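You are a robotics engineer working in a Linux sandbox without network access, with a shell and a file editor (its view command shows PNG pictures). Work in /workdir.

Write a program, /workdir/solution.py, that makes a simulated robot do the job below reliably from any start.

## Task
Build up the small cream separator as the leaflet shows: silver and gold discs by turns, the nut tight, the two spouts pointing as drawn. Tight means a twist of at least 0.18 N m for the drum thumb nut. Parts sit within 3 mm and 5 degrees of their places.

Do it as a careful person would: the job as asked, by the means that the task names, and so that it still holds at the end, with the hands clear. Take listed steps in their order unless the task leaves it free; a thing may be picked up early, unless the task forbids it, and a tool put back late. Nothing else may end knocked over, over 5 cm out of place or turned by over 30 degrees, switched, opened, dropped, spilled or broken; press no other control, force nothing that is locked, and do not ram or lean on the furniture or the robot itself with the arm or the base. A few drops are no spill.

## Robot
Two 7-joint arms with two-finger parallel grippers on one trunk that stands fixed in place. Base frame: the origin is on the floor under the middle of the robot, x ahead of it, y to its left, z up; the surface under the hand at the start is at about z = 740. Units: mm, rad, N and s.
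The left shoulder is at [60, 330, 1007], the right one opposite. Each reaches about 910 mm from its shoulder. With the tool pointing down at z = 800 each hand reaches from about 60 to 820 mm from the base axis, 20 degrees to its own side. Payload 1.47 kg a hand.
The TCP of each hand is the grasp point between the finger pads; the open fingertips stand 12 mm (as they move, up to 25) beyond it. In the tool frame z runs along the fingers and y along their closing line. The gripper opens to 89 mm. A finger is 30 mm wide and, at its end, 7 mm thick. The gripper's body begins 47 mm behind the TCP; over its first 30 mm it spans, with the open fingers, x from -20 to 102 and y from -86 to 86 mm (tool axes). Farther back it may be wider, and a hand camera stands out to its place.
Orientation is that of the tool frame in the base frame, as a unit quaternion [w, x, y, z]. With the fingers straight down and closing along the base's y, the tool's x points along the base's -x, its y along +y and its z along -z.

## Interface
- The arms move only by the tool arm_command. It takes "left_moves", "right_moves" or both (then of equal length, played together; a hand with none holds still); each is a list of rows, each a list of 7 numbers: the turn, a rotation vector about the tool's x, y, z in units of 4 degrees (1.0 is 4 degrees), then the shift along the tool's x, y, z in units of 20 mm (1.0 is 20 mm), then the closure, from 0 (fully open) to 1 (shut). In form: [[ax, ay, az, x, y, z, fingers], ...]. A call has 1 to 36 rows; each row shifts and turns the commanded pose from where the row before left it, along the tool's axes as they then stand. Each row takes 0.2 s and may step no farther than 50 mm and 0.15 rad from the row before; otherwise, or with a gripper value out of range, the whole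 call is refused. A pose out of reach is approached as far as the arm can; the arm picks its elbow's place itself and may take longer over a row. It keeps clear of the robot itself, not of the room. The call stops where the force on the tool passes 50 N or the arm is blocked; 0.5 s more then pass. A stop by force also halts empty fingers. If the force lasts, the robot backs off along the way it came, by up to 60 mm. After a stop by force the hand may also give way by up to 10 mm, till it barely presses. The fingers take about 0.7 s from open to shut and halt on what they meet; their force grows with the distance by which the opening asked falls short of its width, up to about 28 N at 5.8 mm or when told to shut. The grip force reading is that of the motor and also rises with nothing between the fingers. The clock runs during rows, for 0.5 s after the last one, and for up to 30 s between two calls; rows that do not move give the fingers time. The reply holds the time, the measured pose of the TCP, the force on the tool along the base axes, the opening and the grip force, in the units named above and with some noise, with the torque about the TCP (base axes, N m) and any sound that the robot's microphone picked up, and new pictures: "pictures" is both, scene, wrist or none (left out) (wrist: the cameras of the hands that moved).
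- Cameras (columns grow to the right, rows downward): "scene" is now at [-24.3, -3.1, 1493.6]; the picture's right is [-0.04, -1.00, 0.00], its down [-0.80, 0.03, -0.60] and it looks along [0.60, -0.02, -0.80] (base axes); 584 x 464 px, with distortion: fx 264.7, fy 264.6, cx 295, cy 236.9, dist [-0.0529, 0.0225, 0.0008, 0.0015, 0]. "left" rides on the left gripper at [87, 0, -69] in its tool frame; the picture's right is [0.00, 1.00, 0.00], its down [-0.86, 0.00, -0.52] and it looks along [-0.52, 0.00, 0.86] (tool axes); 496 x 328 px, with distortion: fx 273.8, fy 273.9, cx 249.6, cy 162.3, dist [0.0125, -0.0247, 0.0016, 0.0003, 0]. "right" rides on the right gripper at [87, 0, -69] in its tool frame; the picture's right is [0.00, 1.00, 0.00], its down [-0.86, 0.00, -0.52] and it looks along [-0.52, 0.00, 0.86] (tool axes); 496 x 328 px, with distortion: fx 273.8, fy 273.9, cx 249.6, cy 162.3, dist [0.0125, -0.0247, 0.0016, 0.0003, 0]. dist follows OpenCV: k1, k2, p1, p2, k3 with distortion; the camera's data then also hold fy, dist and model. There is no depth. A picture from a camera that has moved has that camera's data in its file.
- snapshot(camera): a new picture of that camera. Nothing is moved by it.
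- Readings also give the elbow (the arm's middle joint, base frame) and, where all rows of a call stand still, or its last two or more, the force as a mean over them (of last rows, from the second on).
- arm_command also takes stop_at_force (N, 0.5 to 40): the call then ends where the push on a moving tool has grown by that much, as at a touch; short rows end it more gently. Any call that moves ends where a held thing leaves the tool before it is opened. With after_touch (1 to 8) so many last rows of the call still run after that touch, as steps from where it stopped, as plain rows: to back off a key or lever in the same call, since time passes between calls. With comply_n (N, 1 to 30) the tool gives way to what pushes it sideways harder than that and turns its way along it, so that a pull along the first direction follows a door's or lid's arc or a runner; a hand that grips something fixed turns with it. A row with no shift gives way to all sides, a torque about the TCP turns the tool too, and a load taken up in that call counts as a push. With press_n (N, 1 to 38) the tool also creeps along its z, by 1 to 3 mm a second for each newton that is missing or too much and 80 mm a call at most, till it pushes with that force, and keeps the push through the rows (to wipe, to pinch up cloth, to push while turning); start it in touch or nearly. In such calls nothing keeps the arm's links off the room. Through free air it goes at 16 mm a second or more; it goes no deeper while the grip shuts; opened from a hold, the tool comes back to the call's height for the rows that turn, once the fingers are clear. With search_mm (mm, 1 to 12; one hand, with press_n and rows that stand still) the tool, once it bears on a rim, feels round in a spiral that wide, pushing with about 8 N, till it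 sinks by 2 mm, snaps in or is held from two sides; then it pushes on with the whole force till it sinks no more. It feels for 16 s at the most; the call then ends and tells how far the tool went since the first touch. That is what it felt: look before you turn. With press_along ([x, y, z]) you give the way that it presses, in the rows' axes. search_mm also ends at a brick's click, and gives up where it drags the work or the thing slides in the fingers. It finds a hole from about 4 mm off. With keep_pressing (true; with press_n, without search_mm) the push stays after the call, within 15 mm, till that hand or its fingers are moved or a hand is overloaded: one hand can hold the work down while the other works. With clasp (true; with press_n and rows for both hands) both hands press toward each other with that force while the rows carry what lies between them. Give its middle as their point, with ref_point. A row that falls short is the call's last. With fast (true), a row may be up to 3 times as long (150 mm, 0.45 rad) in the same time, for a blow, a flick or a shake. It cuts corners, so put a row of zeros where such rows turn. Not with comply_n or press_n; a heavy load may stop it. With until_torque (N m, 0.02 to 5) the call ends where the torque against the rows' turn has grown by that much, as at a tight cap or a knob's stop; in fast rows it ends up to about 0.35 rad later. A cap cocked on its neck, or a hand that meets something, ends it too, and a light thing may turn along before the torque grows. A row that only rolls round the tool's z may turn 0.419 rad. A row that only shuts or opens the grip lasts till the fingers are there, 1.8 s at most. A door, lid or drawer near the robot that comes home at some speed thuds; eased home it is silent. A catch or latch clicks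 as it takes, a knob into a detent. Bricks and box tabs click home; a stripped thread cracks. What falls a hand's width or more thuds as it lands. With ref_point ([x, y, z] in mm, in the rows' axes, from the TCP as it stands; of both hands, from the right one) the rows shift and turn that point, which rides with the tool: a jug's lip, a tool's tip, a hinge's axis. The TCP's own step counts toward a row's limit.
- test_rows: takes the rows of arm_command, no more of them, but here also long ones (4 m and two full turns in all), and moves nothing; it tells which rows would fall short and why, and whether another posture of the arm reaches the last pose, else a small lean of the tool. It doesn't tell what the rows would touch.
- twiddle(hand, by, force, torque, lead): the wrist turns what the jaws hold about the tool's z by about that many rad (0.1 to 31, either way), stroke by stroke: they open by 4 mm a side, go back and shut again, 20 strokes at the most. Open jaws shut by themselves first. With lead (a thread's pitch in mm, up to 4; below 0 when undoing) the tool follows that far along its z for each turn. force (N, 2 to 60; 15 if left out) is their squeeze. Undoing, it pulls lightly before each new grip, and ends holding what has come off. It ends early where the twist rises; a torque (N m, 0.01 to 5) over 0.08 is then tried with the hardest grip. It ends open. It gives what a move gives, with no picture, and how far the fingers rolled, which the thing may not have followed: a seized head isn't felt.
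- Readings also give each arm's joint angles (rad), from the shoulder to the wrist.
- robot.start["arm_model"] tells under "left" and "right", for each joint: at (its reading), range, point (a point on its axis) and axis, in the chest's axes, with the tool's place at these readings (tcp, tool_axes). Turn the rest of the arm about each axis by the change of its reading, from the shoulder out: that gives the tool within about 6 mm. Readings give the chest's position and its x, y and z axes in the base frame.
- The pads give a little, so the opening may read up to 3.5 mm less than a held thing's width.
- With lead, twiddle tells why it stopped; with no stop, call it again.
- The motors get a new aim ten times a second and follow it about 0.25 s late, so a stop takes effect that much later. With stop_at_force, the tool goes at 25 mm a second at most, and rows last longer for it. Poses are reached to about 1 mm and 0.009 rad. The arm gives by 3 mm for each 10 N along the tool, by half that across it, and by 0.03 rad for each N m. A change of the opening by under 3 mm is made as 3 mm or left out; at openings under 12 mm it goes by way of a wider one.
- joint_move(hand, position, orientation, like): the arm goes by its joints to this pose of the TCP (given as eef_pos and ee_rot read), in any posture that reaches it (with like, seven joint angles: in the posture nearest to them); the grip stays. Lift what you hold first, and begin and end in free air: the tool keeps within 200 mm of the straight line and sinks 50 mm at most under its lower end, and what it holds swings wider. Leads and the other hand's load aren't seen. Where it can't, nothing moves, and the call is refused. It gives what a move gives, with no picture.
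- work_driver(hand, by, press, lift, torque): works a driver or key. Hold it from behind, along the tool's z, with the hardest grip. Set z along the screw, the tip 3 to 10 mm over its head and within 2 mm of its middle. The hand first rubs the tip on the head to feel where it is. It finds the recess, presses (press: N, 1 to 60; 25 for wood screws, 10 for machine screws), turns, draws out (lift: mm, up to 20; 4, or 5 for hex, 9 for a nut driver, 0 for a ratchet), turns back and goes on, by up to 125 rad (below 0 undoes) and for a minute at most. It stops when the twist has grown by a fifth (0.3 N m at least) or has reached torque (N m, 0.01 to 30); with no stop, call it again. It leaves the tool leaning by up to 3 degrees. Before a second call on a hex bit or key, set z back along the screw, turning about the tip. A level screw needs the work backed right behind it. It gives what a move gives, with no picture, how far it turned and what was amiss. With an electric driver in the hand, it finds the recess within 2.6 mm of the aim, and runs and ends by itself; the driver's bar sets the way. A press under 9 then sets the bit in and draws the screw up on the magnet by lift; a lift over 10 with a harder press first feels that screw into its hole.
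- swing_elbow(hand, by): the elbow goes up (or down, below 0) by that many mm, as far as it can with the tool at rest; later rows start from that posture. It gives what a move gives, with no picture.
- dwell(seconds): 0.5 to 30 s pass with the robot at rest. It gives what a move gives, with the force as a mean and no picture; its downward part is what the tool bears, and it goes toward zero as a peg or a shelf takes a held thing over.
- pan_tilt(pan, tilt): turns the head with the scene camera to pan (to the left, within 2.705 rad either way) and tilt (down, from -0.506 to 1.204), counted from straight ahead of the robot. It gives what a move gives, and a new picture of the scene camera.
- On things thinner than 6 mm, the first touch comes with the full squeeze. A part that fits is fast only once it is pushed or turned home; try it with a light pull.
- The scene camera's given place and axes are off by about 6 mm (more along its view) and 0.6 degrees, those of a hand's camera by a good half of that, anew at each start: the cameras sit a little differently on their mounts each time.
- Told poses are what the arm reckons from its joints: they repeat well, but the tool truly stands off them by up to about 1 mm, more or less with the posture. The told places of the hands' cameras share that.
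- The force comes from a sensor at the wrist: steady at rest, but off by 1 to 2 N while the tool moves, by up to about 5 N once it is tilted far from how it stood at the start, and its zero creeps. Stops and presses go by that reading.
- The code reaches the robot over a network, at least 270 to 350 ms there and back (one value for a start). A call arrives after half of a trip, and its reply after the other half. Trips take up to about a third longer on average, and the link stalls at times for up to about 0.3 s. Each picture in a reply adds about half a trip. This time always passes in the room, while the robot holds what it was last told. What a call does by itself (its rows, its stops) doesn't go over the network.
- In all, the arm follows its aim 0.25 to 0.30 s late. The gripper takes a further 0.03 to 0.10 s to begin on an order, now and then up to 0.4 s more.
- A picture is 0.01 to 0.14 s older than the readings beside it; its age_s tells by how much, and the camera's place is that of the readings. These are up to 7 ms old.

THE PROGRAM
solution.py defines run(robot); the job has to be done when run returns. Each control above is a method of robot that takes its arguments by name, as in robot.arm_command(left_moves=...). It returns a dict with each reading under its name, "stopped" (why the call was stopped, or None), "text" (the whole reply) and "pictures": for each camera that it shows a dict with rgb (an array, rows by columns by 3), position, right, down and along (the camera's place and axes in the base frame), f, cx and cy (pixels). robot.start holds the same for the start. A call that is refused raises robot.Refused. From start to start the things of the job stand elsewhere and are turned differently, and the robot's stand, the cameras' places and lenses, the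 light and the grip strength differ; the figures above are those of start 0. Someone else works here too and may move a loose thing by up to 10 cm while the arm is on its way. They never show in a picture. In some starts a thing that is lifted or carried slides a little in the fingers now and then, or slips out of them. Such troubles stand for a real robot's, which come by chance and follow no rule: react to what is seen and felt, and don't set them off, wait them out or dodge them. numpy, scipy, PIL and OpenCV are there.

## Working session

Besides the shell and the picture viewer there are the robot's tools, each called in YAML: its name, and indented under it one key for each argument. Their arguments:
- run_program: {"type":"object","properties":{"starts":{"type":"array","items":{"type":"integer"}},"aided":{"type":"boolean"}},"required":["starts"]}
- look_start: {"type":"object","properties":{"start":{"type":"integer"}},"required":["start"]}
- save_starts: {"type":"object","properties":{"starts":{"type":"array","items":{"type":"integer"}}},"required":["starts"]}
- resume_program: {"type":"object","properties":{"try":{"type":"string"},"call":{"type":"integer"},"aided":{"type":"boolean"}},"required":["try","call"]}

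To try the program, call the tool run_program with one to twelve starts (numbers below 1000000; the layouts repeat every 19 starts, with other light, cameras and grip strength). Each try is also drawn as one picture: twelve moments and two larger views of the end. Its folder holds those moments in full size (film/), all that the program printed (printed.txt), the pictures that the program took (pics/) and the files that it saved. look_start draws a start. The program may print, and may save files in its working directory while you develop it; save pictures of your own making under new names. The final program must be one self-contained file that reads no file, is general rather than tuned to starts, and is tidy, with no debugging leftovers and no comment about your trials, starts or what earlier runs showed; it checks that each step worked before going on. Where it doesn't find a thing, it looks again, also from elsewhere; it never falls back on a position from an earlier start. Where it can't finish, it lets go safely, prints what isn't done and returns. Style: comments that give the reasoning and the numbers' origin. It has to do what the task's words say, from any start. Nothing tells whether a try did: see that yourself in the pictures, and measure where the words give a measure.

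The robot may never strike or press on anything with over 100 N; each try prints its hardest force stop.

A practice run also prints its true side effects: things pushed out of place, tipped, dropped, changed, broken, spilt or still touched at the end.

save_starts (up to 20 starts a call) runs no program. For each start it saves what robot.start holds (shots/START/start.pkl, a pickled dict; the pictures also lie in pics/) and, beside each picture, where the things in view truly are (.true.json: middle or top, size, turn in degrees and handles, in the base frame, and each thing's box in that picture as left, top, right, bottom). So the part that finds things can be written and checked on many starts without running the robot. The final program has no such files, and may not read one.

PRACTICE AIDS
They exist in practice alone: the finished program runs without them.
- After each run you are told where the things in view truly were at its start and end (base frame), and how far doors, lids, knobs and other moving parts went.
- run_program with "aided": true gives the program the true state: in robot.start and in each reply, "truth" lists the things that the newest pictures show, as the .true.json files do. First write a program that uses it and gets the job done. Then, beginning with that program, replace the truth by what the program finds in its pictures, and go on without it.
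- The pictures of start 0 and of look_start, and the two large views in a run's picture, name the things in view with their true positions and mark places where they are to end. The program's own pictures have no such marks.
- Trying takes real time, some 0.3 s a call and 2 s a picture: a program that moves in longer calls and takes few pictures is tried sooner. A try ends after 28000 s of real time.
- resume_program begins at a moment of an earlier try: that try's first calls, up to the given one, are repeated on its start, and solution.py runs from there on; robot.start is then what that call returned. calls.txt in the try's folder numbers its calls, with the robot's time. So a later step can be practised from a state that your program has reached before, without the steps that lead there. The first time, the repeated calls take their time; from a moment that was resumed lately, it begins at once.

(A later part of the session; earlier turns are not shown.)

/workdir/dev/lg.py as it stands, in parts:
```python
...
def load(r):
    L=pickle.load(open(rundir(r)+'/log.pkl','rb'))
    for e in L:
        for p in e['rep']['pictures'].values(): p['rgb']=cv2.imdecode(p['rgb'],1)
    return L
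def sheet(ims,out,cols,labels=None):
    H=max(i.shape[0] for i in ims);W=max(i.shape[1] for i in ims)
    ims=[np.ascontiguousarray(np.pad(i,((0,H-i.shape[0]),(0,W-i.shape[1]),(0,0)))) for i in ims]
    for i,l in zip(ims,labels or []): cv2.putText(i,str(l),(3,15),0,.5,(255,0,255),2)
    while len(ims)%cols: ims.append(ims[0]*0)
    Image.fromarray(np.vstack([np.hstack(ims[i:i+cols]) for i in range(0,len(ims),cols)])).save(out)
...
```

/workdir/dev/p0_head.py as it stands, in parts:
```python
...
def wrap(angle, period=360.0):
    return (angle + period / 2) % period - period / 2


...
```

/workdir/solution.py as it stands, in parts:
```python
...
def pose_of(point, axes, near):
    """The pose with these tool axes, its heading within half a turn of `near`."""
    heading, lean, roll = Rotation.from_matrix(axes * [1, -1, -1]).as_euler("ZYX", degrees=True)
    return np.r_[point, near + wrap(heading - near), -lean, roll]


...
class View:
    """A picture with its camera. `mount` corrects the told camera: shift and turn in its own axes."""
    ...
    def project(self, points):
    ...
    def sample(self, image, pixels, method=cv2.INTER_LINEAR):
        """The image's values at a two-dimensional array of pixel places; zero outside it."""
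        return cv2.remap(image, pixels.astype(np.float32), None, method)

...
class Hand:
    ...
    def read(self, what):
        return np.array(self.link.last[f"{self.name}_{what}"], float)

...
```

run_program:
  starts: [1,3,4,5,6,7,9,10,11,13,16,18]

```text
start 1: the program ran to its end; ended at 105 s after 34 calls; force stops 0; side effects: none; picture: runs/007_start1/film.png
truly, at the start (base frame, mm): drum base middle [636.0, -55.0, 779.0], turned 158.0 degrees; cone disc middle [413.0, 195.0, 771.0], turned -96.0 degrees; cone disc middle [335.0, 292.0, 771.0], turned -96.0 degrees; cone disc middle [316.0, 117.0, 771.0], turned -96.0 degrees; cone disc middle [403.0, 107.0, 771.0], turned -96.0 degrees; cone disc middle [325.0, 204.0, 771.0], turned -96.0 degrees; top disc middle [422.0, 282.0, 775.0], turned -96.0 degrees; drum hood middle [362.0, -87.0, 770.0], turned -31.0 degrees; milk spout middle [354.0, -312.0, 759.0], turned 140.0 degrees; cream spout middle [572.0, -277.0, 759.0], turned 118.0 degrees; float chamber middle [372.0, -524.0, 762.0], turned -131.0 degrees; float middle [615.0, -474.0, 752.0], turned -20.0 degrees; milk tank middle [659.0, 218.0, 794.0], turned -96.0 degrees; drum thumb nut middle [537.0, 39.0, 746.0], turned -44.0 degrees; separator stand crank middle [602.0, -100.0, 781.0], turned to 0.0 degrees (shut 0.0, open 360.0); peg board middle [369.0, 199.0, 760.0], turned -96.0 degrees
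truly, at the end (base frame, mm): drum base middle [636.0, -55.0, 779.0], turned 158.0 degrees; cone disc middle [413.0, 195.0, 771.0], turned -96.0 degrees; cone disc middle [335.0, 292.0, 771.0], turned -96.0 degrees; cone disc middle [316.0, 117.0, 771.0], turned -96.0 degrees; cone disc middle [403.0, 107.0, 771.0], turned -96.0 degrees; cone disc middle [325.0, 204.0, 771.0], turned -96.0 degrees; top disc middle [422.0, 282.0, 775.0], turned -96.0 degrees; drum hood middle [362.0, -87.0, 770.0], turned -31.0 degrees; milk spout middle [354.0, -312.0, 759.0], turned 140.0 degrees; cream spout middle [572.0, -277.0, 759.0], turned 118.0 degrees; float chamber middle [372.0, -524.0, 762.0], turned -131.0 degrees; float middle [615.0, -474.0, 752.0], turned -20.0 degrees; milk tank middle [659.0, 218.0, 794.0], turned -96.0 degrees; drum thumb nut middle [537.0, 39.0, 746.0], turned -44.0 degrees
truly, parts that move: separator stand crank turns from 0 (shut) to 360 (open) degrees: 0 at the start, 0 to 0 on the way, 0 at the end
[4] stand [ 511.84 -104.07  845.  ]
calls 34 cpu 1.2

start 3: the program ran to its end; ended at 99 s after 34 calls; force stops 0; side effects: none; picture: runs/007_start3/film.png
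truly, at the start (base frame, mm): drum base middle [524.0, -147.0, 779.0], turned -25.0 degrees; cone disc middle [581.0, 196.0, 771.0], turned -87.0 degrees; cone disc middle [488.0, 279.0, 771.0], turned -87.0 degrees; cone disc middle [497.0, 103.0, 771.0], turned -87.0 degrees; cone disc middle [585.0, 108.0, 771.0], turned -87.0 degrees; cone disc middle [493.0, 191.0, 771.0], turned -87.0 degrees; top disc middle [576.0, 283.0, 775.0], turned -87.0 degrees; drum hood middle [486.0, -253.0, 770.0], turned 71.0 degrees; milk spout middle [511.0, -396.0, 759.0], turned -180.0 degrees; cream spout middle [730.0, -329.0, 759.0], turned -160.0 degrees; float chamber middle [489.0, -544.0, 762.0], turned 171.0 degrees; float middle [784.0, -461.0, 752.0], turned -84.0 degrees; milk tank middle [908.0, 171.0, 794.0], turned 68.0 degrees; drum thumb nut middle [546.0, -26.0, 746.0], turned -127.0 degrees; peg board middle [537.0, 193.0, 760.0], turned -87.0 degrees
truly, at the end (base frame, mm): drum base middle [524.0, -147.0, 779.0], turned -25.0 degrees; cone disc middle [581.0, 196.0, 771.0], turned -87.0 degrees; cone disc middle [488.0, 279.0, 771.0], turned -87.0 degrees; cone disc middle [497.0, 103.0, 771.0], turned -87.0 degrees; cone disc middle [585.0, 108.0, 771.0], turned -87.0 degrees; cone disc middle [493.0, 191.0, 771.0], turned -87.0 degrees; top disc middle [576.0, 283.0, 775.0], turned -87.0 degrees; drum hood middle [486.0, -253.0, 770.0], turned 71.0 degrees; milk spout middle [511.0, -396.0, 759.0], turned -180.0 degrees; cream spout middle [730.0, -329.0, 759.0], turned -160.0 degrees; float chamber middle [489.0, -544.0, 762.0], turned 171.0 degrees; float middle [784.0, -461.0, 752.0], turned -84.0 degrees; milk tank middle [908.0, 171.0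, 794.0], turned 68.0 degrees; drum thumb nut middle [546.0, -26.0, 746.0], turned -127.0 degrees
truly, parts that move: separator stand crank turns from 0 (shut) to 360 (open) degrees: 0 at the start, 0 to 0 on the way, 0 at the end
[4] stand [642.07 -92.79 845.  ]
calls 34 cpu 1.3

start 4: the program ran to its end; ended at 103 s after 34 calls; force stops 0; side effects: none; picture: runs/007_start4/film.png
truly, at the start (base frame, mm): drum base middle [722.0, 67.0, 779.0], turned 114.0 degrees; cone disc middle [477.0, 66.0, 771.0], turned -89.0 degrees; cone disc middle [388.0, 153.0, 771.0], turned -89.0 degrees; cone disc middle [390.0, -23.0, 771.0], turned -89.0 degrees; cone disc middle [478.0, -22.0, 771.0], turned -89.0 degrees; cone disc middle [389.0, 65.0, 771.0], turned -89.0 degrees; top disc middle [476.0, 154.0, 775.0], turned -89.0 degrees; drum hood middle [447.0, -172.0, 770.0], turned 50.0 degrees; milk spout middle [404.0, -370.0, 759.0], turned -89.0 degrees; cream spout middle [632.0, -340.0, 759.0], turned 18.0 degrees; float chamber middle [427.0, -589.0, 762.0], turned 78.0 degrees; float middle [653.0, -488.0, 752.0], turned -1.0 degrees; milk tank middle [689.0, 247.0, 794.0], turned -167.0 degrees; drum thumb nut middle [767.0, -48.0, 746.0], turned -103.0 degrees; peg board middle [433.0, 66.0, 760.0], turned -89.0 degrees
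truly, at the end (base frame, mm): drum base middle [722.0, 67.0, 779.0], turned 114.0 degrees; cone disc middle [477.0, 66.0, 771.0], turned -89.0 degrees; cone disc middle [388.0, 153.0, 771.0], turned -89.0 degrees; cone disc middle [390.0, -23.0, 771.0], turned -89.0 degrees; cone disc middle [478.0, -22.0, 771.0], turned -89.0 degrees; cone disc middle [389.0, 65.0, 771.0], turned -89.0 degrees; top disc middle [476.0, 154.0, 775.0], turned -89.0 degrees; drum hood middle [447.0, -172.0, 770.0], turned 50.0 degrees; milk spout middle [404.0, -370.0, 759.0], turned -89.0 degrees; cream spout middle [632.0, -340.0, 759.0], turned 18.0 degrees; float chamber middle [427.0, -589.0, 762.0], turned 78.0 degrees; float middle [653.0, -488.0, 752.0], turned -1.0 degrees; milk tank middle [689.0, 247.0, 794.0], turned -167.0 degrees; drum thumb nut middle [767.0, -48.0, 746.0], turned -103.0 degrees
truly, parts that move: separator stand crank turns from 0 (shut) to 360 (open) degrees: 0 at the start, 0 to 0 on the way, 0 at the end
[4] stand [ 543.82 -152.73  845.  ]
calls 34 cpu 1.3

start 5: the program ran to its end; ended at 99 s after 34 calls; force stops 0; side effects: none; picture: runs/007_start5/film.png
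truly, at the start (base frame, mm): drum base middle [423.0, -84.0, 779.0], turned -87.0 degrees; cone disc middle [558.0, 109.0, 771.0], turned -96.0 degrees; cone disc middle [479.0, 205.0, 771.0], turned -96.0 degrees; cone disc middle [462.0, 30.0, 771.0], turned -96.0 degrees; cone disc middle [549.0, 21.0, 771.0], turned -96.0 degrees; cone disc middle [470.0, 117.0, 771.0], turned -96.0 degrees; top disc middle [567.0, 196.0, 775.0], turned -96.0 degrees; drum hood middle [448.0, -221.0, 770.0], turned -5.0 degrees; milk spout middle [465.0, -399.0, 759.0], turned -51.0 degrees; cream spout middle [690.0, -317.0, 759.0], turned -73.0 degrees; float chamber middle [500.0, -635.0, 762.0], turned 64.0 degrees; float middle [710.0, -473.0, 752.0], turned 58.0 degrees; milk tank middle [758.0, 204.0, 794.0], turned 126.0 degrees; drum thumb nut middle [784.0, -68.0, 746.0], turned 78.0 degrees; peg board middle [514.0, 113.0, 760.0], turned -96.0 degrees; separator stand crank middle [702.0, -150.0, 781.0], turned to 0.0 degrees (shut 0.0, open 360.0)
truly, at the end (base frame, mm): drum base middle [423.0, -84.0, 779.0], turned -87.0 degrees; cone disc middle [558.0, 109.0, 771.0], turned -96.0 degrees; cone disc middle [479.0, 205.0, 771.0], turned -96.0 degrees; cone disc middle [462.0, 30.0, 771.0], turned -96.0 degrees; cone disc middle [549.0, 21.0, 771.0], turned -96.0 degrees; cone disc middle [470.0, 117.0, 771.0], turned -96.0 degrees; top disc middle [567.0, 196.0, 775.0], turned -96.0 degrees; drum hood middle [448.0, -221.0, 770.0], turned -5.0 degrees; milk spout middle [465.0, -399.0, 759.0], turned -51.0 degrees; cream spout middle [690.0, -317.0, 759.0], turned -73.0 degrees; float chamber middle [500.0, -635.0, 762.0], turned 64.0 degrees; float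 middle [710.0, -473.0, 752.0], turned 58.0 degrees; milk tank middle [758.0, 204.0, 794.0], turned 126.0 degrees; drum thumb nut middle [784.0, -68.0, 746.0], turned 78.0 degrees
truly, parts that move: separator stand crank turns from 0 (shut) to 360 (open) degrees: 0 at the start, 0 to 0 on the way, 0 at the end
[4] stand [ 615.82 -156.29  845.  ]
calls 34 cpu 1.2

start 6: the program ran to its end; ended at 104 s after 34 calls; force stops 0; side effects: none; picture: runs/007_start6/film.png
truly, at the start (base frame, mm): drum base middle [415.0, -104.0, 779.0], turned 53.0 degrees; cone disc middle [478.0, 151.0, 771.0], turned -88.0 degrees; cone disc middle [387.0, 236.0, 771.0], turned -88.0 degrees; cone disc middle [393.0, 60.0, 771.0], turned -88.0 degrees; cone disc middle [481.0, 63.0, 771.0], turned -88.0 degrees; cone disc middle [390.0, 148.0, 771.0], turned -88.0 degrees; top disc middle [475.0, 239.0, 775.0], turned -88.0 degrees; drum hood middle [662.0, -196.0, 770.0], turned 165.0 degrees; milk spout middle [406.0, -332.0, 759.0], turned 116.0 degrees; cream spout middle [624.0, -361.0, 759.0], turned 143.0 degrees; float chamber middle [535.0, -673.0, 762.0], turned 8.0 degrees; float middle [629.0, -553.0, 752.0], turned -118.0 degrees; milk tank middle [751.0, 137.0, 794.0], turned -84.0 degrees; drum thumb nut middle [542.0, -35.0, 746.0], turned 168.0 degrees; peg board middle [434.0, 149.0, 760.0], turned -88.0 degrees
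truly, at the end (base frame, mm): drum base middle [415.0, -104.0, 779.0], turned 53.0 degrees; cone disc middle [478.0, 151.0, 771.0], turned -88.0 degrees; cone disc middle [387.0, 236.0, 771.0], turned -88.0 degrees; cone disc middle [393.0, 60.0, 771.0], turned -88.0 degrees; cone disc middle [481.0, 63.0, 771.0], turned -88.0 degrees; cone disc middle [390.0, 148.0, 771.0], turned -88.0 degrees; top disc middle [475.0, 239.0, 775.0], turned -88.0 degrees; drum hood middle [662.0, -196.0, 770.0], turned 165.0 degrees; milk spout middle [406.0, -332.0, 759.0], turned 116.0 degrees; cream spout middle [624.0, -361.0, 759.0], turned 143.0 degrees; float chamber middle [535.0, -673.0, 762.0], turned 8.0 degrees; float middle [629.0, -553.0, 752.0], turned -118.0 degrees; milk tank middle [751.0, 137.0, 794.0], turned -84.0 degrees; drum thumb nut middle [542.0, -35.0, 746.0], turned 168.0 degrees
truly, parts that move: separator stand crank turns from 0 (shut) to 360 (open) degrees: 0 at the start, 0 to 0 on the way, 0 at the end
[4] stand [ 557.42 -156.96  845.  ]
calls 34 cpu 1.3

start 7: the program ran to its end; ended at 103 s after 34 calls; force stops 0; side effects: none; picture: runs/007_start7/film.png
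truly, at the start (base frame, mm): drum base middle [455.0, 27.0, 779.0], turned -25.0 degrees; cone disc middle [596.0, 250.0, 771.0], turned -98.0 degrees; cone disc middle [521.0, 350.0, 771.0], turned -98.0 degrees; cone disc middle [497.0, 175.0, 771.0], turned -98.0 degrees; cone disc middle [584.0, 163.0, 771.0], turned -98.0 degrees; cone disc middle [509.0, 262.0, 771.0], turned -98.0 degrees; top disc middle [608.0, 338.0, 775.0], turned -98.0 degrees; drum hood middle [474.0, -125.0, 770.0], turned -48.0 degrees; milk spout middle [511.0, -291.0, 759.0], turned -104.0 degrees; cream spout middle [714.0, -236.0, 759.0], turned -94.0 degrees; float chamber middle [459.0, -501.0, 762.0], turned 144.0 degrees; float middle [619.0, -446.0, 752.0], turned -145.0 degrees; milk tank middle [778.0, -13.0, 794.0], turned 27.0 degrees; drum thumb nut middle [576.0, 1.0, 746.0], turned 107.0 degrees; peg board middle [553.0, 256.0, 760.0], turned -98.0 degrees; separator stand crank middle [702.0, -100.0, 781.0], turned to 0.0 degrees (shut 0.0, open 360.0)
truly, at the end (base frame, mm): drum base middle [455.0, 27.0, 779.0], turned -25.0 degrees; cone disc middle [596.0, 250.0, 771.0], turned -98.0 degrees; cone disc middle [521.0, 350.0, 771.0], turned -98.0 degrees; cone disc middle [497.0, 175.0, 771.0], turned -98.0 degrees; cone disc middle [584.0, 163.0, 771.0], turned -98.0 degrees; cone disc middle [509.0, 262.0, 771.0], turned -98.0 degrees; top disc middle [608.0, 338.0, 775.0], turned -98.0 degrees; drum hood middle [474.0, -125.0, 770.0], turned -48.0 degrees; milk spout middle [511.0, -291.0, 759.0], turned -104.0 degrees; cream spout middle [714.0, -236.0, 759.0], turned -94.0 degrees; float chamber middle [459.0, -501.0, 762.0], turned 144.0 degrees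; float middle [619.0, -446.0, 752.0], turned -145.0 degrees; milk tank middle [778.0, -13.0, 794.0], turned 27.0 degrees; drum thumb nut middle [576.0, 1.0, 746.0], turned 107.0 degrees
truly, parts that move: separator stand crank turns from 0 (shut) to 360 (open) degrees: 0 at the start, 0 to 0 on the way, 0 at the end
[4] stand [608.18 -92.29 845.  ]
calls 34 cpu 1.3

start 9: the program ran to its end; ended at 102 s after 34 calls; force stops 0; side effects: none; picture: runs/007_start9/film.png
truly, at the start (base frame, mm): drum base middle [485.0, 8.0, 779.0], turned -147.0 degrees; cone disc middle [572.0, 209.0, 771.0], turned -85.0 degrees; cone disc middle [477.0, 289.0, 771.0], turned -85.0 degrees; cone disc middle [492.0, 114.0, 771.0], turned -85.0 degrees; cone disc middle [580.0, 121.0, 771.0], turned -85.0 degrees; cone disc middle [485.0, 201.0, 771.0], turned -85.0 degrees; top disc middle [565.0, 296.0, 775.0], turned -85.0 degrees; drum hood middle [512.0, -120.0, 770.0], turned 153.0 degrees; milk spout middle [531.0, -309.0, 759.0], turned 165.0 degrees; cream spout middle [753.0, -320.0, 759.0], turned 131.0 degrees; float chamber middle [611.0, -558.0, 762.0], turned 67.0 degrees; float middle [758.0, -508.0, 752.0], turned -11.0 degrees; milk tank middle [730.0, 226.0, 794.0], turned 89.0 degrees; drum thumb nut middle [565.0, -9.0, 746.0], turned 171.0 degrees; peg board middle [529.0, 205.0, 760.0], turned -85.0 degrees
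truly, at the end (base frame, mm): drum base middle [485.0, 8.0, 779.0], turned -147.0 degrees; cone disc middle [572.0, 209.0, 771.0], turned -85.0 degrees; cone disc middle [477.0, 289.0, 771.0], turned -85.0 degrees; cone disc middle [492.0, 114.0, 771.0], turned -85.0 degrees; cone disc middle [580.0, 121.0, 771.0], turned -85.0 degrees; cone disc middle [485.0, 201.0, 771.0], turned -85.0 degrees; top disc middle [565.0, 296.0, 775.0], turned -85.0 degrees; drum hood middle [512.0, -120.0, 770.0], turned 153.0 degrees; milk spout middle [531.0, -309.0, 759.0], turned 165.0 degrees; cream spout middle [753.0, -320.0, 759.0], turned 131.0 degrees; float chamber middle [611.0, -558.0, 762.0], turned 67.0 degrees; float middle [758.0, -508.0, 752.0], turned -11.0 degrees; milk tank middle [730.0, 226.0, 794.0], turned 89.0 degrees; drum thumb nut middle [565.0, -9.0, 746.0], turned 171.0 degrees
truly, parts that move: separator stand crank turns from 0 (shut) to 360 (open) degrees: 0 at the start, 0 to 0 on the way, 0 at the end
[4] stand [ 643.83 -120.83  845.  ]
calls 34 cpu 1.4

start 10: the program ran to its end; ended at 103 s after 34 calls; force stops 0; side effects: none; picture: runs/007_start10/film.png
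truly, at the start (base frame, mm): drum base middle [380.0, -14.0, 779.0], turned -18.0 degrees; cone disc middle [473.0, 194.0, 771.0], turned -93.0 degrees; cone disc middle [390.0, 287.0, 771.0], turned -93.0 degrees; cone disc middle [380.0, 111.0, 771.0], turned -93.0 degrees; cone disc middle [468.0, 106.0, 771.0], turned -93.0 degrees; cone disc middle [385.0, 199.0, 771.0], turned -93.0 degrees; top disc middle [478.0, 282.0, 775.0], turned -93.0 degrees; drum hood middle [379.0, -141.0, 770.0], turned -19.0 degrees; milk spout middle [389.0, -303.0, 759.0], turned 77.0 degrees; cream spout middle [557.0, -358.0, 759.0], turned 96.0 degrees; float chamber middle [541.0, -562.0, 762.0], turned -152.0 degrees; float middle [706.0, -70.0, 752.0], turned 78.0 degrees; milk tank middle [736.0, 130.0, 794.0], turned 76.0 degrees; drum thumb nut middle [568.0, -168.0, 746.0], turned -50.0 degrees; peg board middle [429.0, 196.0, 760.0], turned -93.0 degrees; separator stand crank middle [602.0, -100.0, 781.0], turned to 0.0 degrees (shut 0.0, open 360.0)
truly, at the end (base frame, mm): drum base middle [380.0, -14.0, 779.0], turned -18.0 degrees; cone disc middle [473.0, 194.0, 771.0], turned -93.0 degrees; cone disc middle [390.0, 287.0, 771.0], turned -93.0 degrees; cone disc middle [380.0, 111.0, 771.0], turned -93.0 degrees; cone disc middle [468.0, 106.0, 771.0], turned -93.0 degrees; cone disc middle [385.0, 199.0, 771.0], turned -93.0 degrees; top disc middle [478.0, 282.0, 775.0], turned -93.0 degrees; drum hood middle [379.0, -141.0, 770.0], turned -19.0 degrees; milk spout middle [389.0, -303.0, 759.0], turned 77.0 degrees; cream spout middle [557.0, -358.0, 759.0], turned 96.0 degrees; float chamber middle [541.0, -562.0, 762.0], turned -152.0 degrees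; float middle [706.0, -70.0, 752.0], turned 78.0 degrees; milk tank middle [736.0, 130.0, 794.0], turned 76.0 degrees; drum thumb nut middle [568.0, -168.0, 746.0], turned -50.0 degrees
truly, parts that move: separator stand crank turns from 0 (shut) to 360 (open) degrees: 0 at the start, 0 to 0 on the way, 0 at the end
[4] stand [ 499.79 -108.83  845.  ]
calls 34 cpu 1.2

start 11: the program ran to its end; ended at 102 s after 34 calls; force stops 0; side effects: none; picture: runs/007_start11/film.png
truly, at the start (base frame, mm): drum base middle [354.0, -26.0, 779.0], turned -128.0 degrees; cone disc middle [363.0, 280.0, 771.0], turned -80.0 degrees; cone disc middle [261.0, 351.0, 771.0], turned -80.0 degrees; cone disc middle [292.0, 178.0, 771.0], turned -80.0 degrees; cone disc middle [379.0, 193.0, 771.0], turned -80.0 degrees; cone disc middle [277.0, 264.0, 771.0], turned -80.0 degrees; top disc middle [347.0, 367.0, 775.0], turned -80.0 degrees; drum hood middle [518.0, 137.0, 770.0], turned 128.0 degrees; milk spout middle [278.0, -221.0, 759.0], turned -104.0 degrees; cream spout middle [476.0, -241.0, 759.0], turned 13.0 degrees; float chamber middle [343.0, -487.0, 762.0], turned -9.0 degrees; float middle [567.0, -444.0, 752.0], turned 133.0 degrees; milk tank middle [694.0, 204.0, 794.0], turned -98.0 degrees; drum thumb nut middle [388.0, 57.0, 746.0], turned -107.0 degrees; peg board middle [320.0, 272.0, 760.0], turned -80.0 degrees; separator stand crank middle [552.0, -50.0, 781.0], turned to 0.0 degrees (shut 0.0, open 360.0)
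truly, at the end (base frame, mm): drum base middle [354.0, -26.0, 779.0], turned -128.0 degrees; cone disc middle [363.0, 280.0, 771.0], turned -80.0 degrees; cone disc middle [261.0, 351.0, 771.0], turned -80.0 degrees; cone disc middle [292.0, 178.0, 771.0], turned -80.0 degrees; cone disc middle [379.0, 193.0, 771.0], turned -80.0 degrees; cone disc middle [277.0, 264.0, 771.0], turned -80.0 degrees; top disc middle [347.0, 367.0, 775.0], turned -80.0 degrees; drum hood middle [518.0, 137.0, 770.0], turned 128.0 degrees; milk spout middle [278.0, -221.0, 759.0], turned -104.0 degrees; cream spout middle [476.0, -241.0, 759.0], turned 13.0 degrees; float chamber middle [343.0, -487.0, 762.0], turned -9.0 degrees; float middle [567.0, -444.0, 752.0], turned 133.0 degrees; milk tank middle [694.0, 204.0, 794.0], turned -98.0 degrees; drum thumb nut middle [388.0, 57.0, 746.0], turned -107.0 degrees; peg board middle [320.0, 272.0, 760.0], turned -80.0 degrees
truly, parts that move: separator stand crank turns from 0 (shut) to 360 (open) degrees: 0 at the start, 0 to 0 on the way, 0 at the end
[4] stand [467.56 -55.38 845.  ]
calls 34 cpu 1.2

start 13: the program ran to its end; ended at 106 s after 34 calls; force stops 0; side effects: none; picture: runs/007_start13/film.png
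truly, at the start (base frame, mm): drum base middle [413.0, -23.0, 779.0], turned 8.0 degrees; cone disc middle [408.0, 198.0, 771.0], turned -85.0 degrees; cone disc middle [312.0, 277.0, 771.0], turned -85.0 degrees; cone disc middle [329.0, 102.0, 771.0], turned -85.0 degrees; cone disc middle [417.0, 110.0, 771.0], turned -85.0 degrees; cone disc middle [321.0, 189.0, 771.0], turned -85.0 degrees; top disc middle [400.0, 285.0, 775.0], turned -85.0 degrees; drum hood middle [315.0, -121.0, 770.0], turned 82.0 degrees; milk spout middle [368.0, -289.0, 759.0], turned 116.0 degrees; cream spout middle [574.0, -265.0, 759.0], turned -9.0 degrees; float chamber middle [368.0, -519.0, 762.0], turned 112.0 degrees; float middle [579.0, -467.0, 752.0], turned 90.0 degrees; milk tank middle [757.0, 141.0, 794.0], turned 114.0 degrees; drum thumb nut middle [389.0, -106.0, 746.0], turned -157.0 degrees; peg board middle [365.0, 194.0, 760.0], turned -85.0 degrees; separator stand crank middle [602.0, -100.0, 781.0], turned to 0.0 degrees (shut 0.0, open 360.0)
truly, at the end (base frame, mm): drum base middle [413.0, -23.0, 779.0], turned 8.0 degrees; cone disc middle [408.0, 198.0, 771.0], turned -85.0 degrees; cone disc middle [312.0, 277.0, 771.0], turned -85.0 degrees; cone disc middle [329.0, 102.0, 771.0], turned -85.0 degrees; cone disc middle [417.0, 110.0, 771.0], turned -85.0 degrees; cone disc middle [321.0, 189.0, 771.0], turned -85.0 degrees; top disc middle [400.0, 285.0, 775.0], turned -85.0 degrees; drum hood middle [315.0, -121.0, 770.0], turned 82.0 degrees; milk spout middle [368.0, -289.0, 759.0], turned 116.0 degrees; cream spout middle [574.0, -265.0, 759.0], turned -9.0 degrees; float chamber middle [368.0, -519.0, 762.0], turned 112.0 degrees; float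 middle [579.0, -467.0, 752.0], turned 90.0 degrees; milk tank middle [757.0, 141.0, 794.0], turned 114.0 degrees; drum thumb nut middle [389.0, -106.0, 746.0], turned -157.0 degrees
truly, parts that move: separator stand crank turns from 0 (shut) to 360 (open) degrees: 0 at the start, 0 to 0 on the way, 0 at the end
[4] stand [ 506.18 -103.77  845.  ]
calls 34 cpu 1.3

start 16: the program ran to its end; ended at 102 s after 34 calls; force stops 0; side effects: none; picture: runs/007_start16/film.png
truly, at the start (base frame, mm): drum base middle [378.0, 118.0, 779.0], turned 118.0 degrees; cone disc middle [458.0, 311.0, 771.0], turned -91.0 degrees; cone disc middle [372.0, 400.0, 771.0], turned -91.0 degrees; cone disc middle [369.0, 224.0, 771.0], turned -91.0 degrees; cone disc middle [457.0, 223.0, 771.0], turned -91.0 degrees; cone disc middle [370.0, 312.0, 771.0], turned -91.0 degrees; top disc middle [460.0, 399.0, 775.0], turned -91.0 degrees; drum hood middle [357.0, -44.0, 770.0], turned -29.0 degrees; milk spout middle [405.0, -220.0, 759.0], turned 159.0 degrees; cream spout middle [640.0, -218.0, 759.0], turned -100.0 degrees; float chamber middle [528.0, -427.0, 762.0], turned 27.0 degrees; float middle [664.0, -394.0, 752.0], turned -54.0 degrees; milk tank middle [642.0, 312.0, 794.0], turned 148.0 degrees; drum thumb nut middle [789.0, 63.0, 746.0], turned -122.0 degrees; peg board middle [414.0, 311.0, 760.0], turned -91.0 degrees; separator stand crank middle [652.0, 0.0, 781.0], turned to 0.0 degrees (shut 0.0, open 360.0)
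truly, at the end (base frame, mm): drum base middle [378.0, 118.0, 779.0], turned 118.0 degrees; cone disc middle [458.0, 311.0, 771.0], turned -91.0 degrees; cone disc middle [372.0, 400.0, 771.0], turned -91.0 degrees; cone disc middle [369.0, 224.0, 771.0], turned -91.0 degrees; cone disc middle [457.0, 223.0, 771.0], turned -91.0 degrees; cone disc middle [370.0, 312.0, 771.0], turned -91.0 degrees; top disc middle [460.0, 399.0, 775.0], turned -91.0 degrees; drum hood middle [357.0, -44.0, 770.0], turned -29.0 degrees; milk spout middle [405.0, -220.0, 759.0], turned 159.0 degrees; cream spout middle [640.0, -218.0, 759.0], turned -100.0 degrees; float chamber middle [528.0, -427.0, 762.0], turned 27.0 degrees; float middle [664.0, -394.0, 752.0], turned -54.0 degrees; milk tank middle [642.0, 312.0, 794.0], turned 148.0 degrees; drum thumb nut middle [789.0, 63.0, 746.0], turned -122.0 degrees; peg board middle [414.0, 311.0, 760.0], turned -91.0 degrees
truly, parts that move: separator stand crank turns from 0 (shut) to 360 (open) degrees: 0 at the start, 0 to 0 on the way, 0 at the end
[4] stand [544.57 -17.71 845.  ]
calls 34 cpu 1.2

start 18: the program ran to its end; ended at 102 s after 34 calls; force stops 0; side effects: none; picture: runs/007_start18/film.png
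truly, at the start (base frame, mm): drum base middle [478.0, -17.0, 779.0], turned -67.0 degrees; cone disc middle [550.0, 186.0, 771.0], turned -99.0 degrees; cone disc middle [477.0, 287.0, 771.0], turned -99.0 degrees; cone disc middle [449.0, 114.0, 771.0], turned -99.0 degrees; cone disc middle [536.0, 99.0, 771.0], turned -99.0 degrees; cone disc middle [463.0, 201.0, 771.0], turned -99.0 degrees; top disc middle [564.0, 273.0, 775.0], turned -99.0 degrees; drum hood middle [473.0, -121.0, 770.0], turned -109.0 degrees; milk spout middle [439.0, -311.0, 759.0], turned 79.0 degrees; cream spout middle [625.0, -300.0, 759.0], turned 58.0 degrees; float chamber middle [594.0, -580.0, 762.0], turned 86.0 degrees; float middle [465.0, -468.0, 752.0], turned 144.0 degrees; milk tank middle [792.0, 110.0, 794.0], turned 26.0 degrees; drum thumb nut middle [591.0, 13.0, 746.0], turned -115.0 degrees; peg board middle [507.0, 193.0, 760.0], turned -99.0 degrees
truly, at the end (base frame, mm): drum base middle [478.0, -17.0, 779.0], turned -67.0 degrees; cone disc middle [550.0, 186.0, 771.0], turned -99.0 degrees; cone disc middle [477.0, 287.0, 771.0], turned -99.0 degrees; cone disc middle [449.0, 114.0, 771.0], turned -99.0 degrees; cone disc middle [536.0, 99.0, 771.0], turned -99.0 degrees; cone disc middle [463.0, 201.0, 771.0], turned -99.0 degrees; top disc middle [564.0, 273.0, 775.0], turned -99.0 degrees; drum hood middle [473.0, -121.0, 770.0], turned -109.0 degrees; milk spout middle [439.0, -311.0, 759.0], turned 79.0 degrees; cream spout middle [625.0, -300.0, 759.0], turned 58.0 degrees; float chamber middle [594.0, -580.0, 762.0], turned 86.0 degrees; float middle [465.0, -468.0, 752.0], turned 144.0 degrees; milk tank middle [792.0, 110.0, 794.0], turned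 26.0 degrees; drum thumb nut middle [591.0, 13.0, 746.0], turned -115.0 degrees
truly, parts that move: separator stand crank turns from 0 (shut) to 360 (open) degrees: 0 at the start, 0 to 0 on the way, 0 at the end
[4] stand [ 603.07 -102.73  845.  ]
calls 34 cpu 1.2
```

```bash
cd /workdir
cd dev; sed -i "s|^def rundir.*|def rundir(r):\n    r=str(r); a,_,b=r.partition(':'); return glob.glob(f'/workdir/runs/{int(a):03d}_start{b or \"*\"}')[0]|" lg.py
cat > core.py <<'E'
from lg import *
for f in sorted(glob.glob('/workdir/dev/p[0-9]_*.py')): exec(compile(open(f).read(),f,'exec'))
def tool_of(rep,h):
    p=np.array(rep[h+'_eef_pos'],float); return pose_of(p,Rotation.from_quat(np.roll(rep[h+'_ee_rot'],-1)).as_matrix(),0)
def views(L,tag=None,mounts={}):
    out=[]; last={}
    for e in L:
        last={**last,**e['rep']}
        for c,p in e['rep']['pictures'].items():
            if tag is None or e['tag']==tag:
                v=View(p) if c=='scene' else View(p,mounts.get(c,np.zeros(6)),tool_of(last,c),last[c+'_finger_gap'])
                v.cam=c; v.n=e['n']; out.append(v)
    return out
def truth(s):
    seen={}
    for c in ['scene','left','right']:
        for t in json.load(open(f'/workdir/shots/{s%19}/pics/000_{c}.true.json'))['things']: seen[(t['name'],tuple(t['centre']))]=t
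    return list(seen.values())
STAND={0:(550,0),1:(500,-100),2:(600,-150),3:(650,-100),4:(550,-150),5:(600,-150),6:(550,-150),7:(600,-100),9:(650,-100),10:(500,-100),11:(450,-50),12:(550,-100),13:(500,-100),14:(650,-150),15:(550,0),16:(550,0),17:(550,-50),18:(600,-100)}
SURV=[1,3,4,5,6,7,9,10,11,13,16,18]
E
cat > leaf2.py <<'E'
from core import *
ims=[]
for s in SURV:
    v=views(load(f'7:{s}'),'leaf')[0]; sx,sy=STAND[s]
    k=2.2; a,b=np.meshgrid(np.arange(380)/k,np.arange(260)/k)
    t=np.radians(31.5); up=np.array([np.sin(t),0,np.cos(t)])
    P=np.array([sx+205,sy-265,740.])+a[...,None]*np.array([0,-1,0])+(115-b)[...,None]*up
    ims.append(np.clip(v.sample(v.rgb,v.project(P),cv2.INTER_CUBIC),0,255).astype(np.uint8))
sheet(ims,'../tmp/a.png',4,SURV)
E
python3 leaf2.py
```

```text
(no output)
```

View /workdir/tmp/a.png

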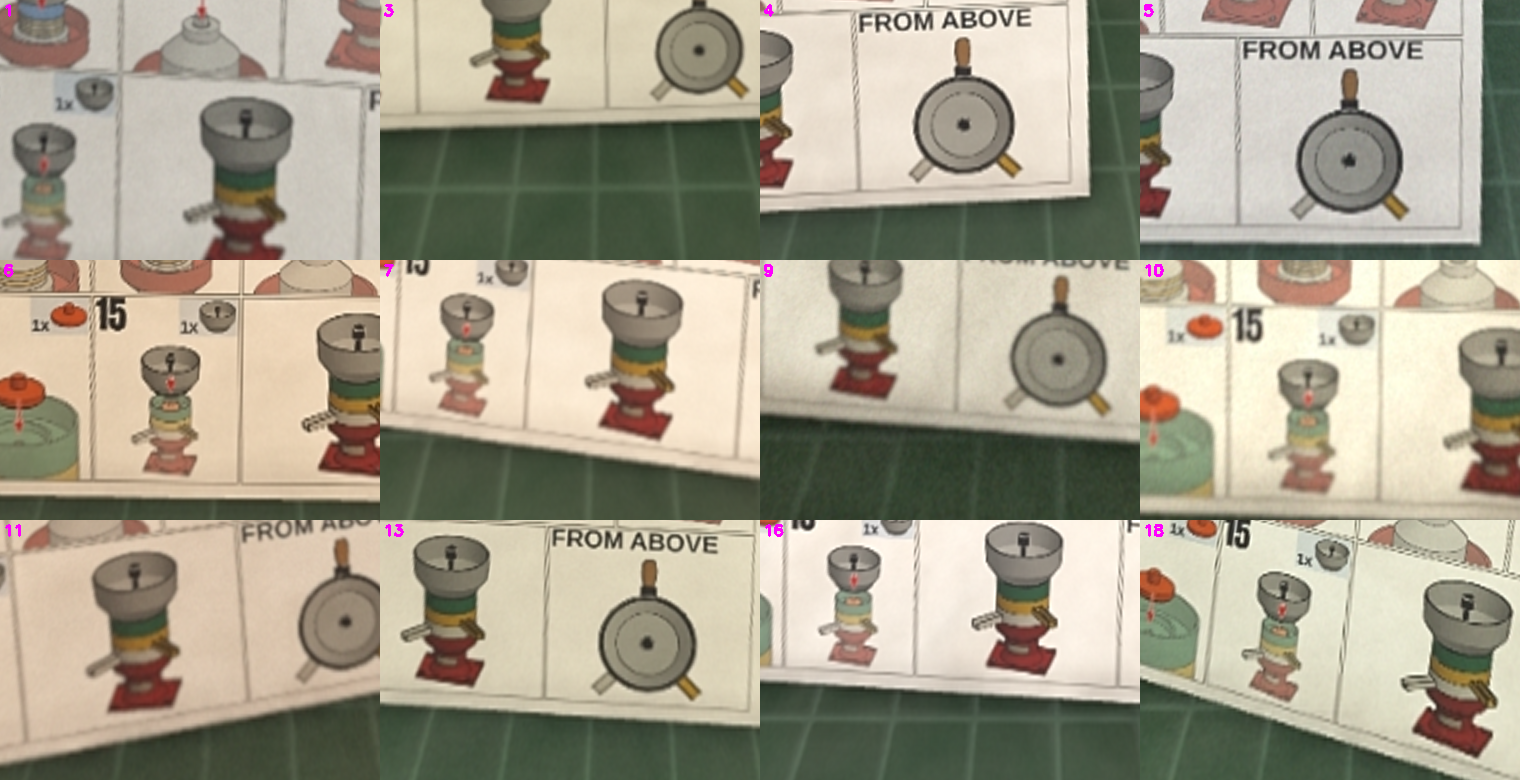

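```bash
cd /workdir/dev; cat > leaf3.py <<'E'
from core import *
sh=pickle.load(open('../runs/003_start0/shots.pkl','rb'))
out=[]
for idx in (9,0):
    v=View(sh[idx]['pic'],np.r_[-1.32,3.63,-7.96,np.radians([.35,0,0])])
    best=[]
    for tilt in (26,28,30,32,34,36):
        t=np.radians(tilt); up=np.array([np.sin(t),0,np.cos(t)])
        k=6; a,b=np.meshgrid(np.arange(720)/k,np.arange(660)/k)
        P=np.array([752,-315,740.])+a[...,None]*np.array([0,-1,0])+(110-b)[...,None]*up
        im=np.clip(v.sample(v.rgb,v.project(P),cv2.INTER_CUBIC),0,255).astype(np.uint8)
        g=im.max(2); m=(g<0.33*np.median(g)+10).astype(np.uint8); m=ndimage.binary_fill_holes(m).astype(np.uint8)
        m=cv2.morphologyEx(m,cv2.MORPH_OPEN,cv2.getStructuringElement(cv2.MORPH_ELLIPSE,(151,151)))
        c=max(cv2.findContours(m,0,1)[0],key=len); (cx,cy),(w,h),an=cv2.fitEllipse(c); best.append((abs(w/h-1),tilt,cx,cy,(w+h)/4,im))
    e,tilt,cx,cy,r,im=min(best,key=lambda x:x[0]); print(tilt,e,r/6)
    A=np.arange(0,360,.25); res=[]
    for f in (1.12,1.2,1.28):
        px=np.stack([cx-f*r*np.sin(np.radians(A)),cy-f*r*np.cos(np.radians(A))],-1)[None]
        s=v.sample(im.astype(np.float32),px)[0]; d=np.linalg.norm(s-np.median(s,0),axis=1)
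        o=[]
        for a0 in (0,135,225):
            w=abs(wrap(A-a0))<20; dd=d[w]; aa=wrap(A[w]-a0); on=aa[dd>18]; o.append(a0+(on.min()+on.max())/2)
        print(f,np.array(o))
    out.append(im)
sheet(out,'../tmp/a.png',2)
E
python3 leaf3.py
```

```text
28 0.025012698142878764 24.701615651448567
1.12 [  0.38 135.38 224.5 ]
1.2 [  0.38 134.12 224.75]
1.28 [  0.12 134.25 225.25]Traceback (most recent call last):
  File "/workdir/dev/leaf3.py", line 14, in <module>
    c=max(cv2.findContours(m,0,1)[0],key=len); (cx,cy),(w,h),an=cv2.fitEllipse(c); best.append((abs(w/h-1),tilt,cx,cy,(w+h)/4,im))
ValueError: max() iterable argument is empty
```

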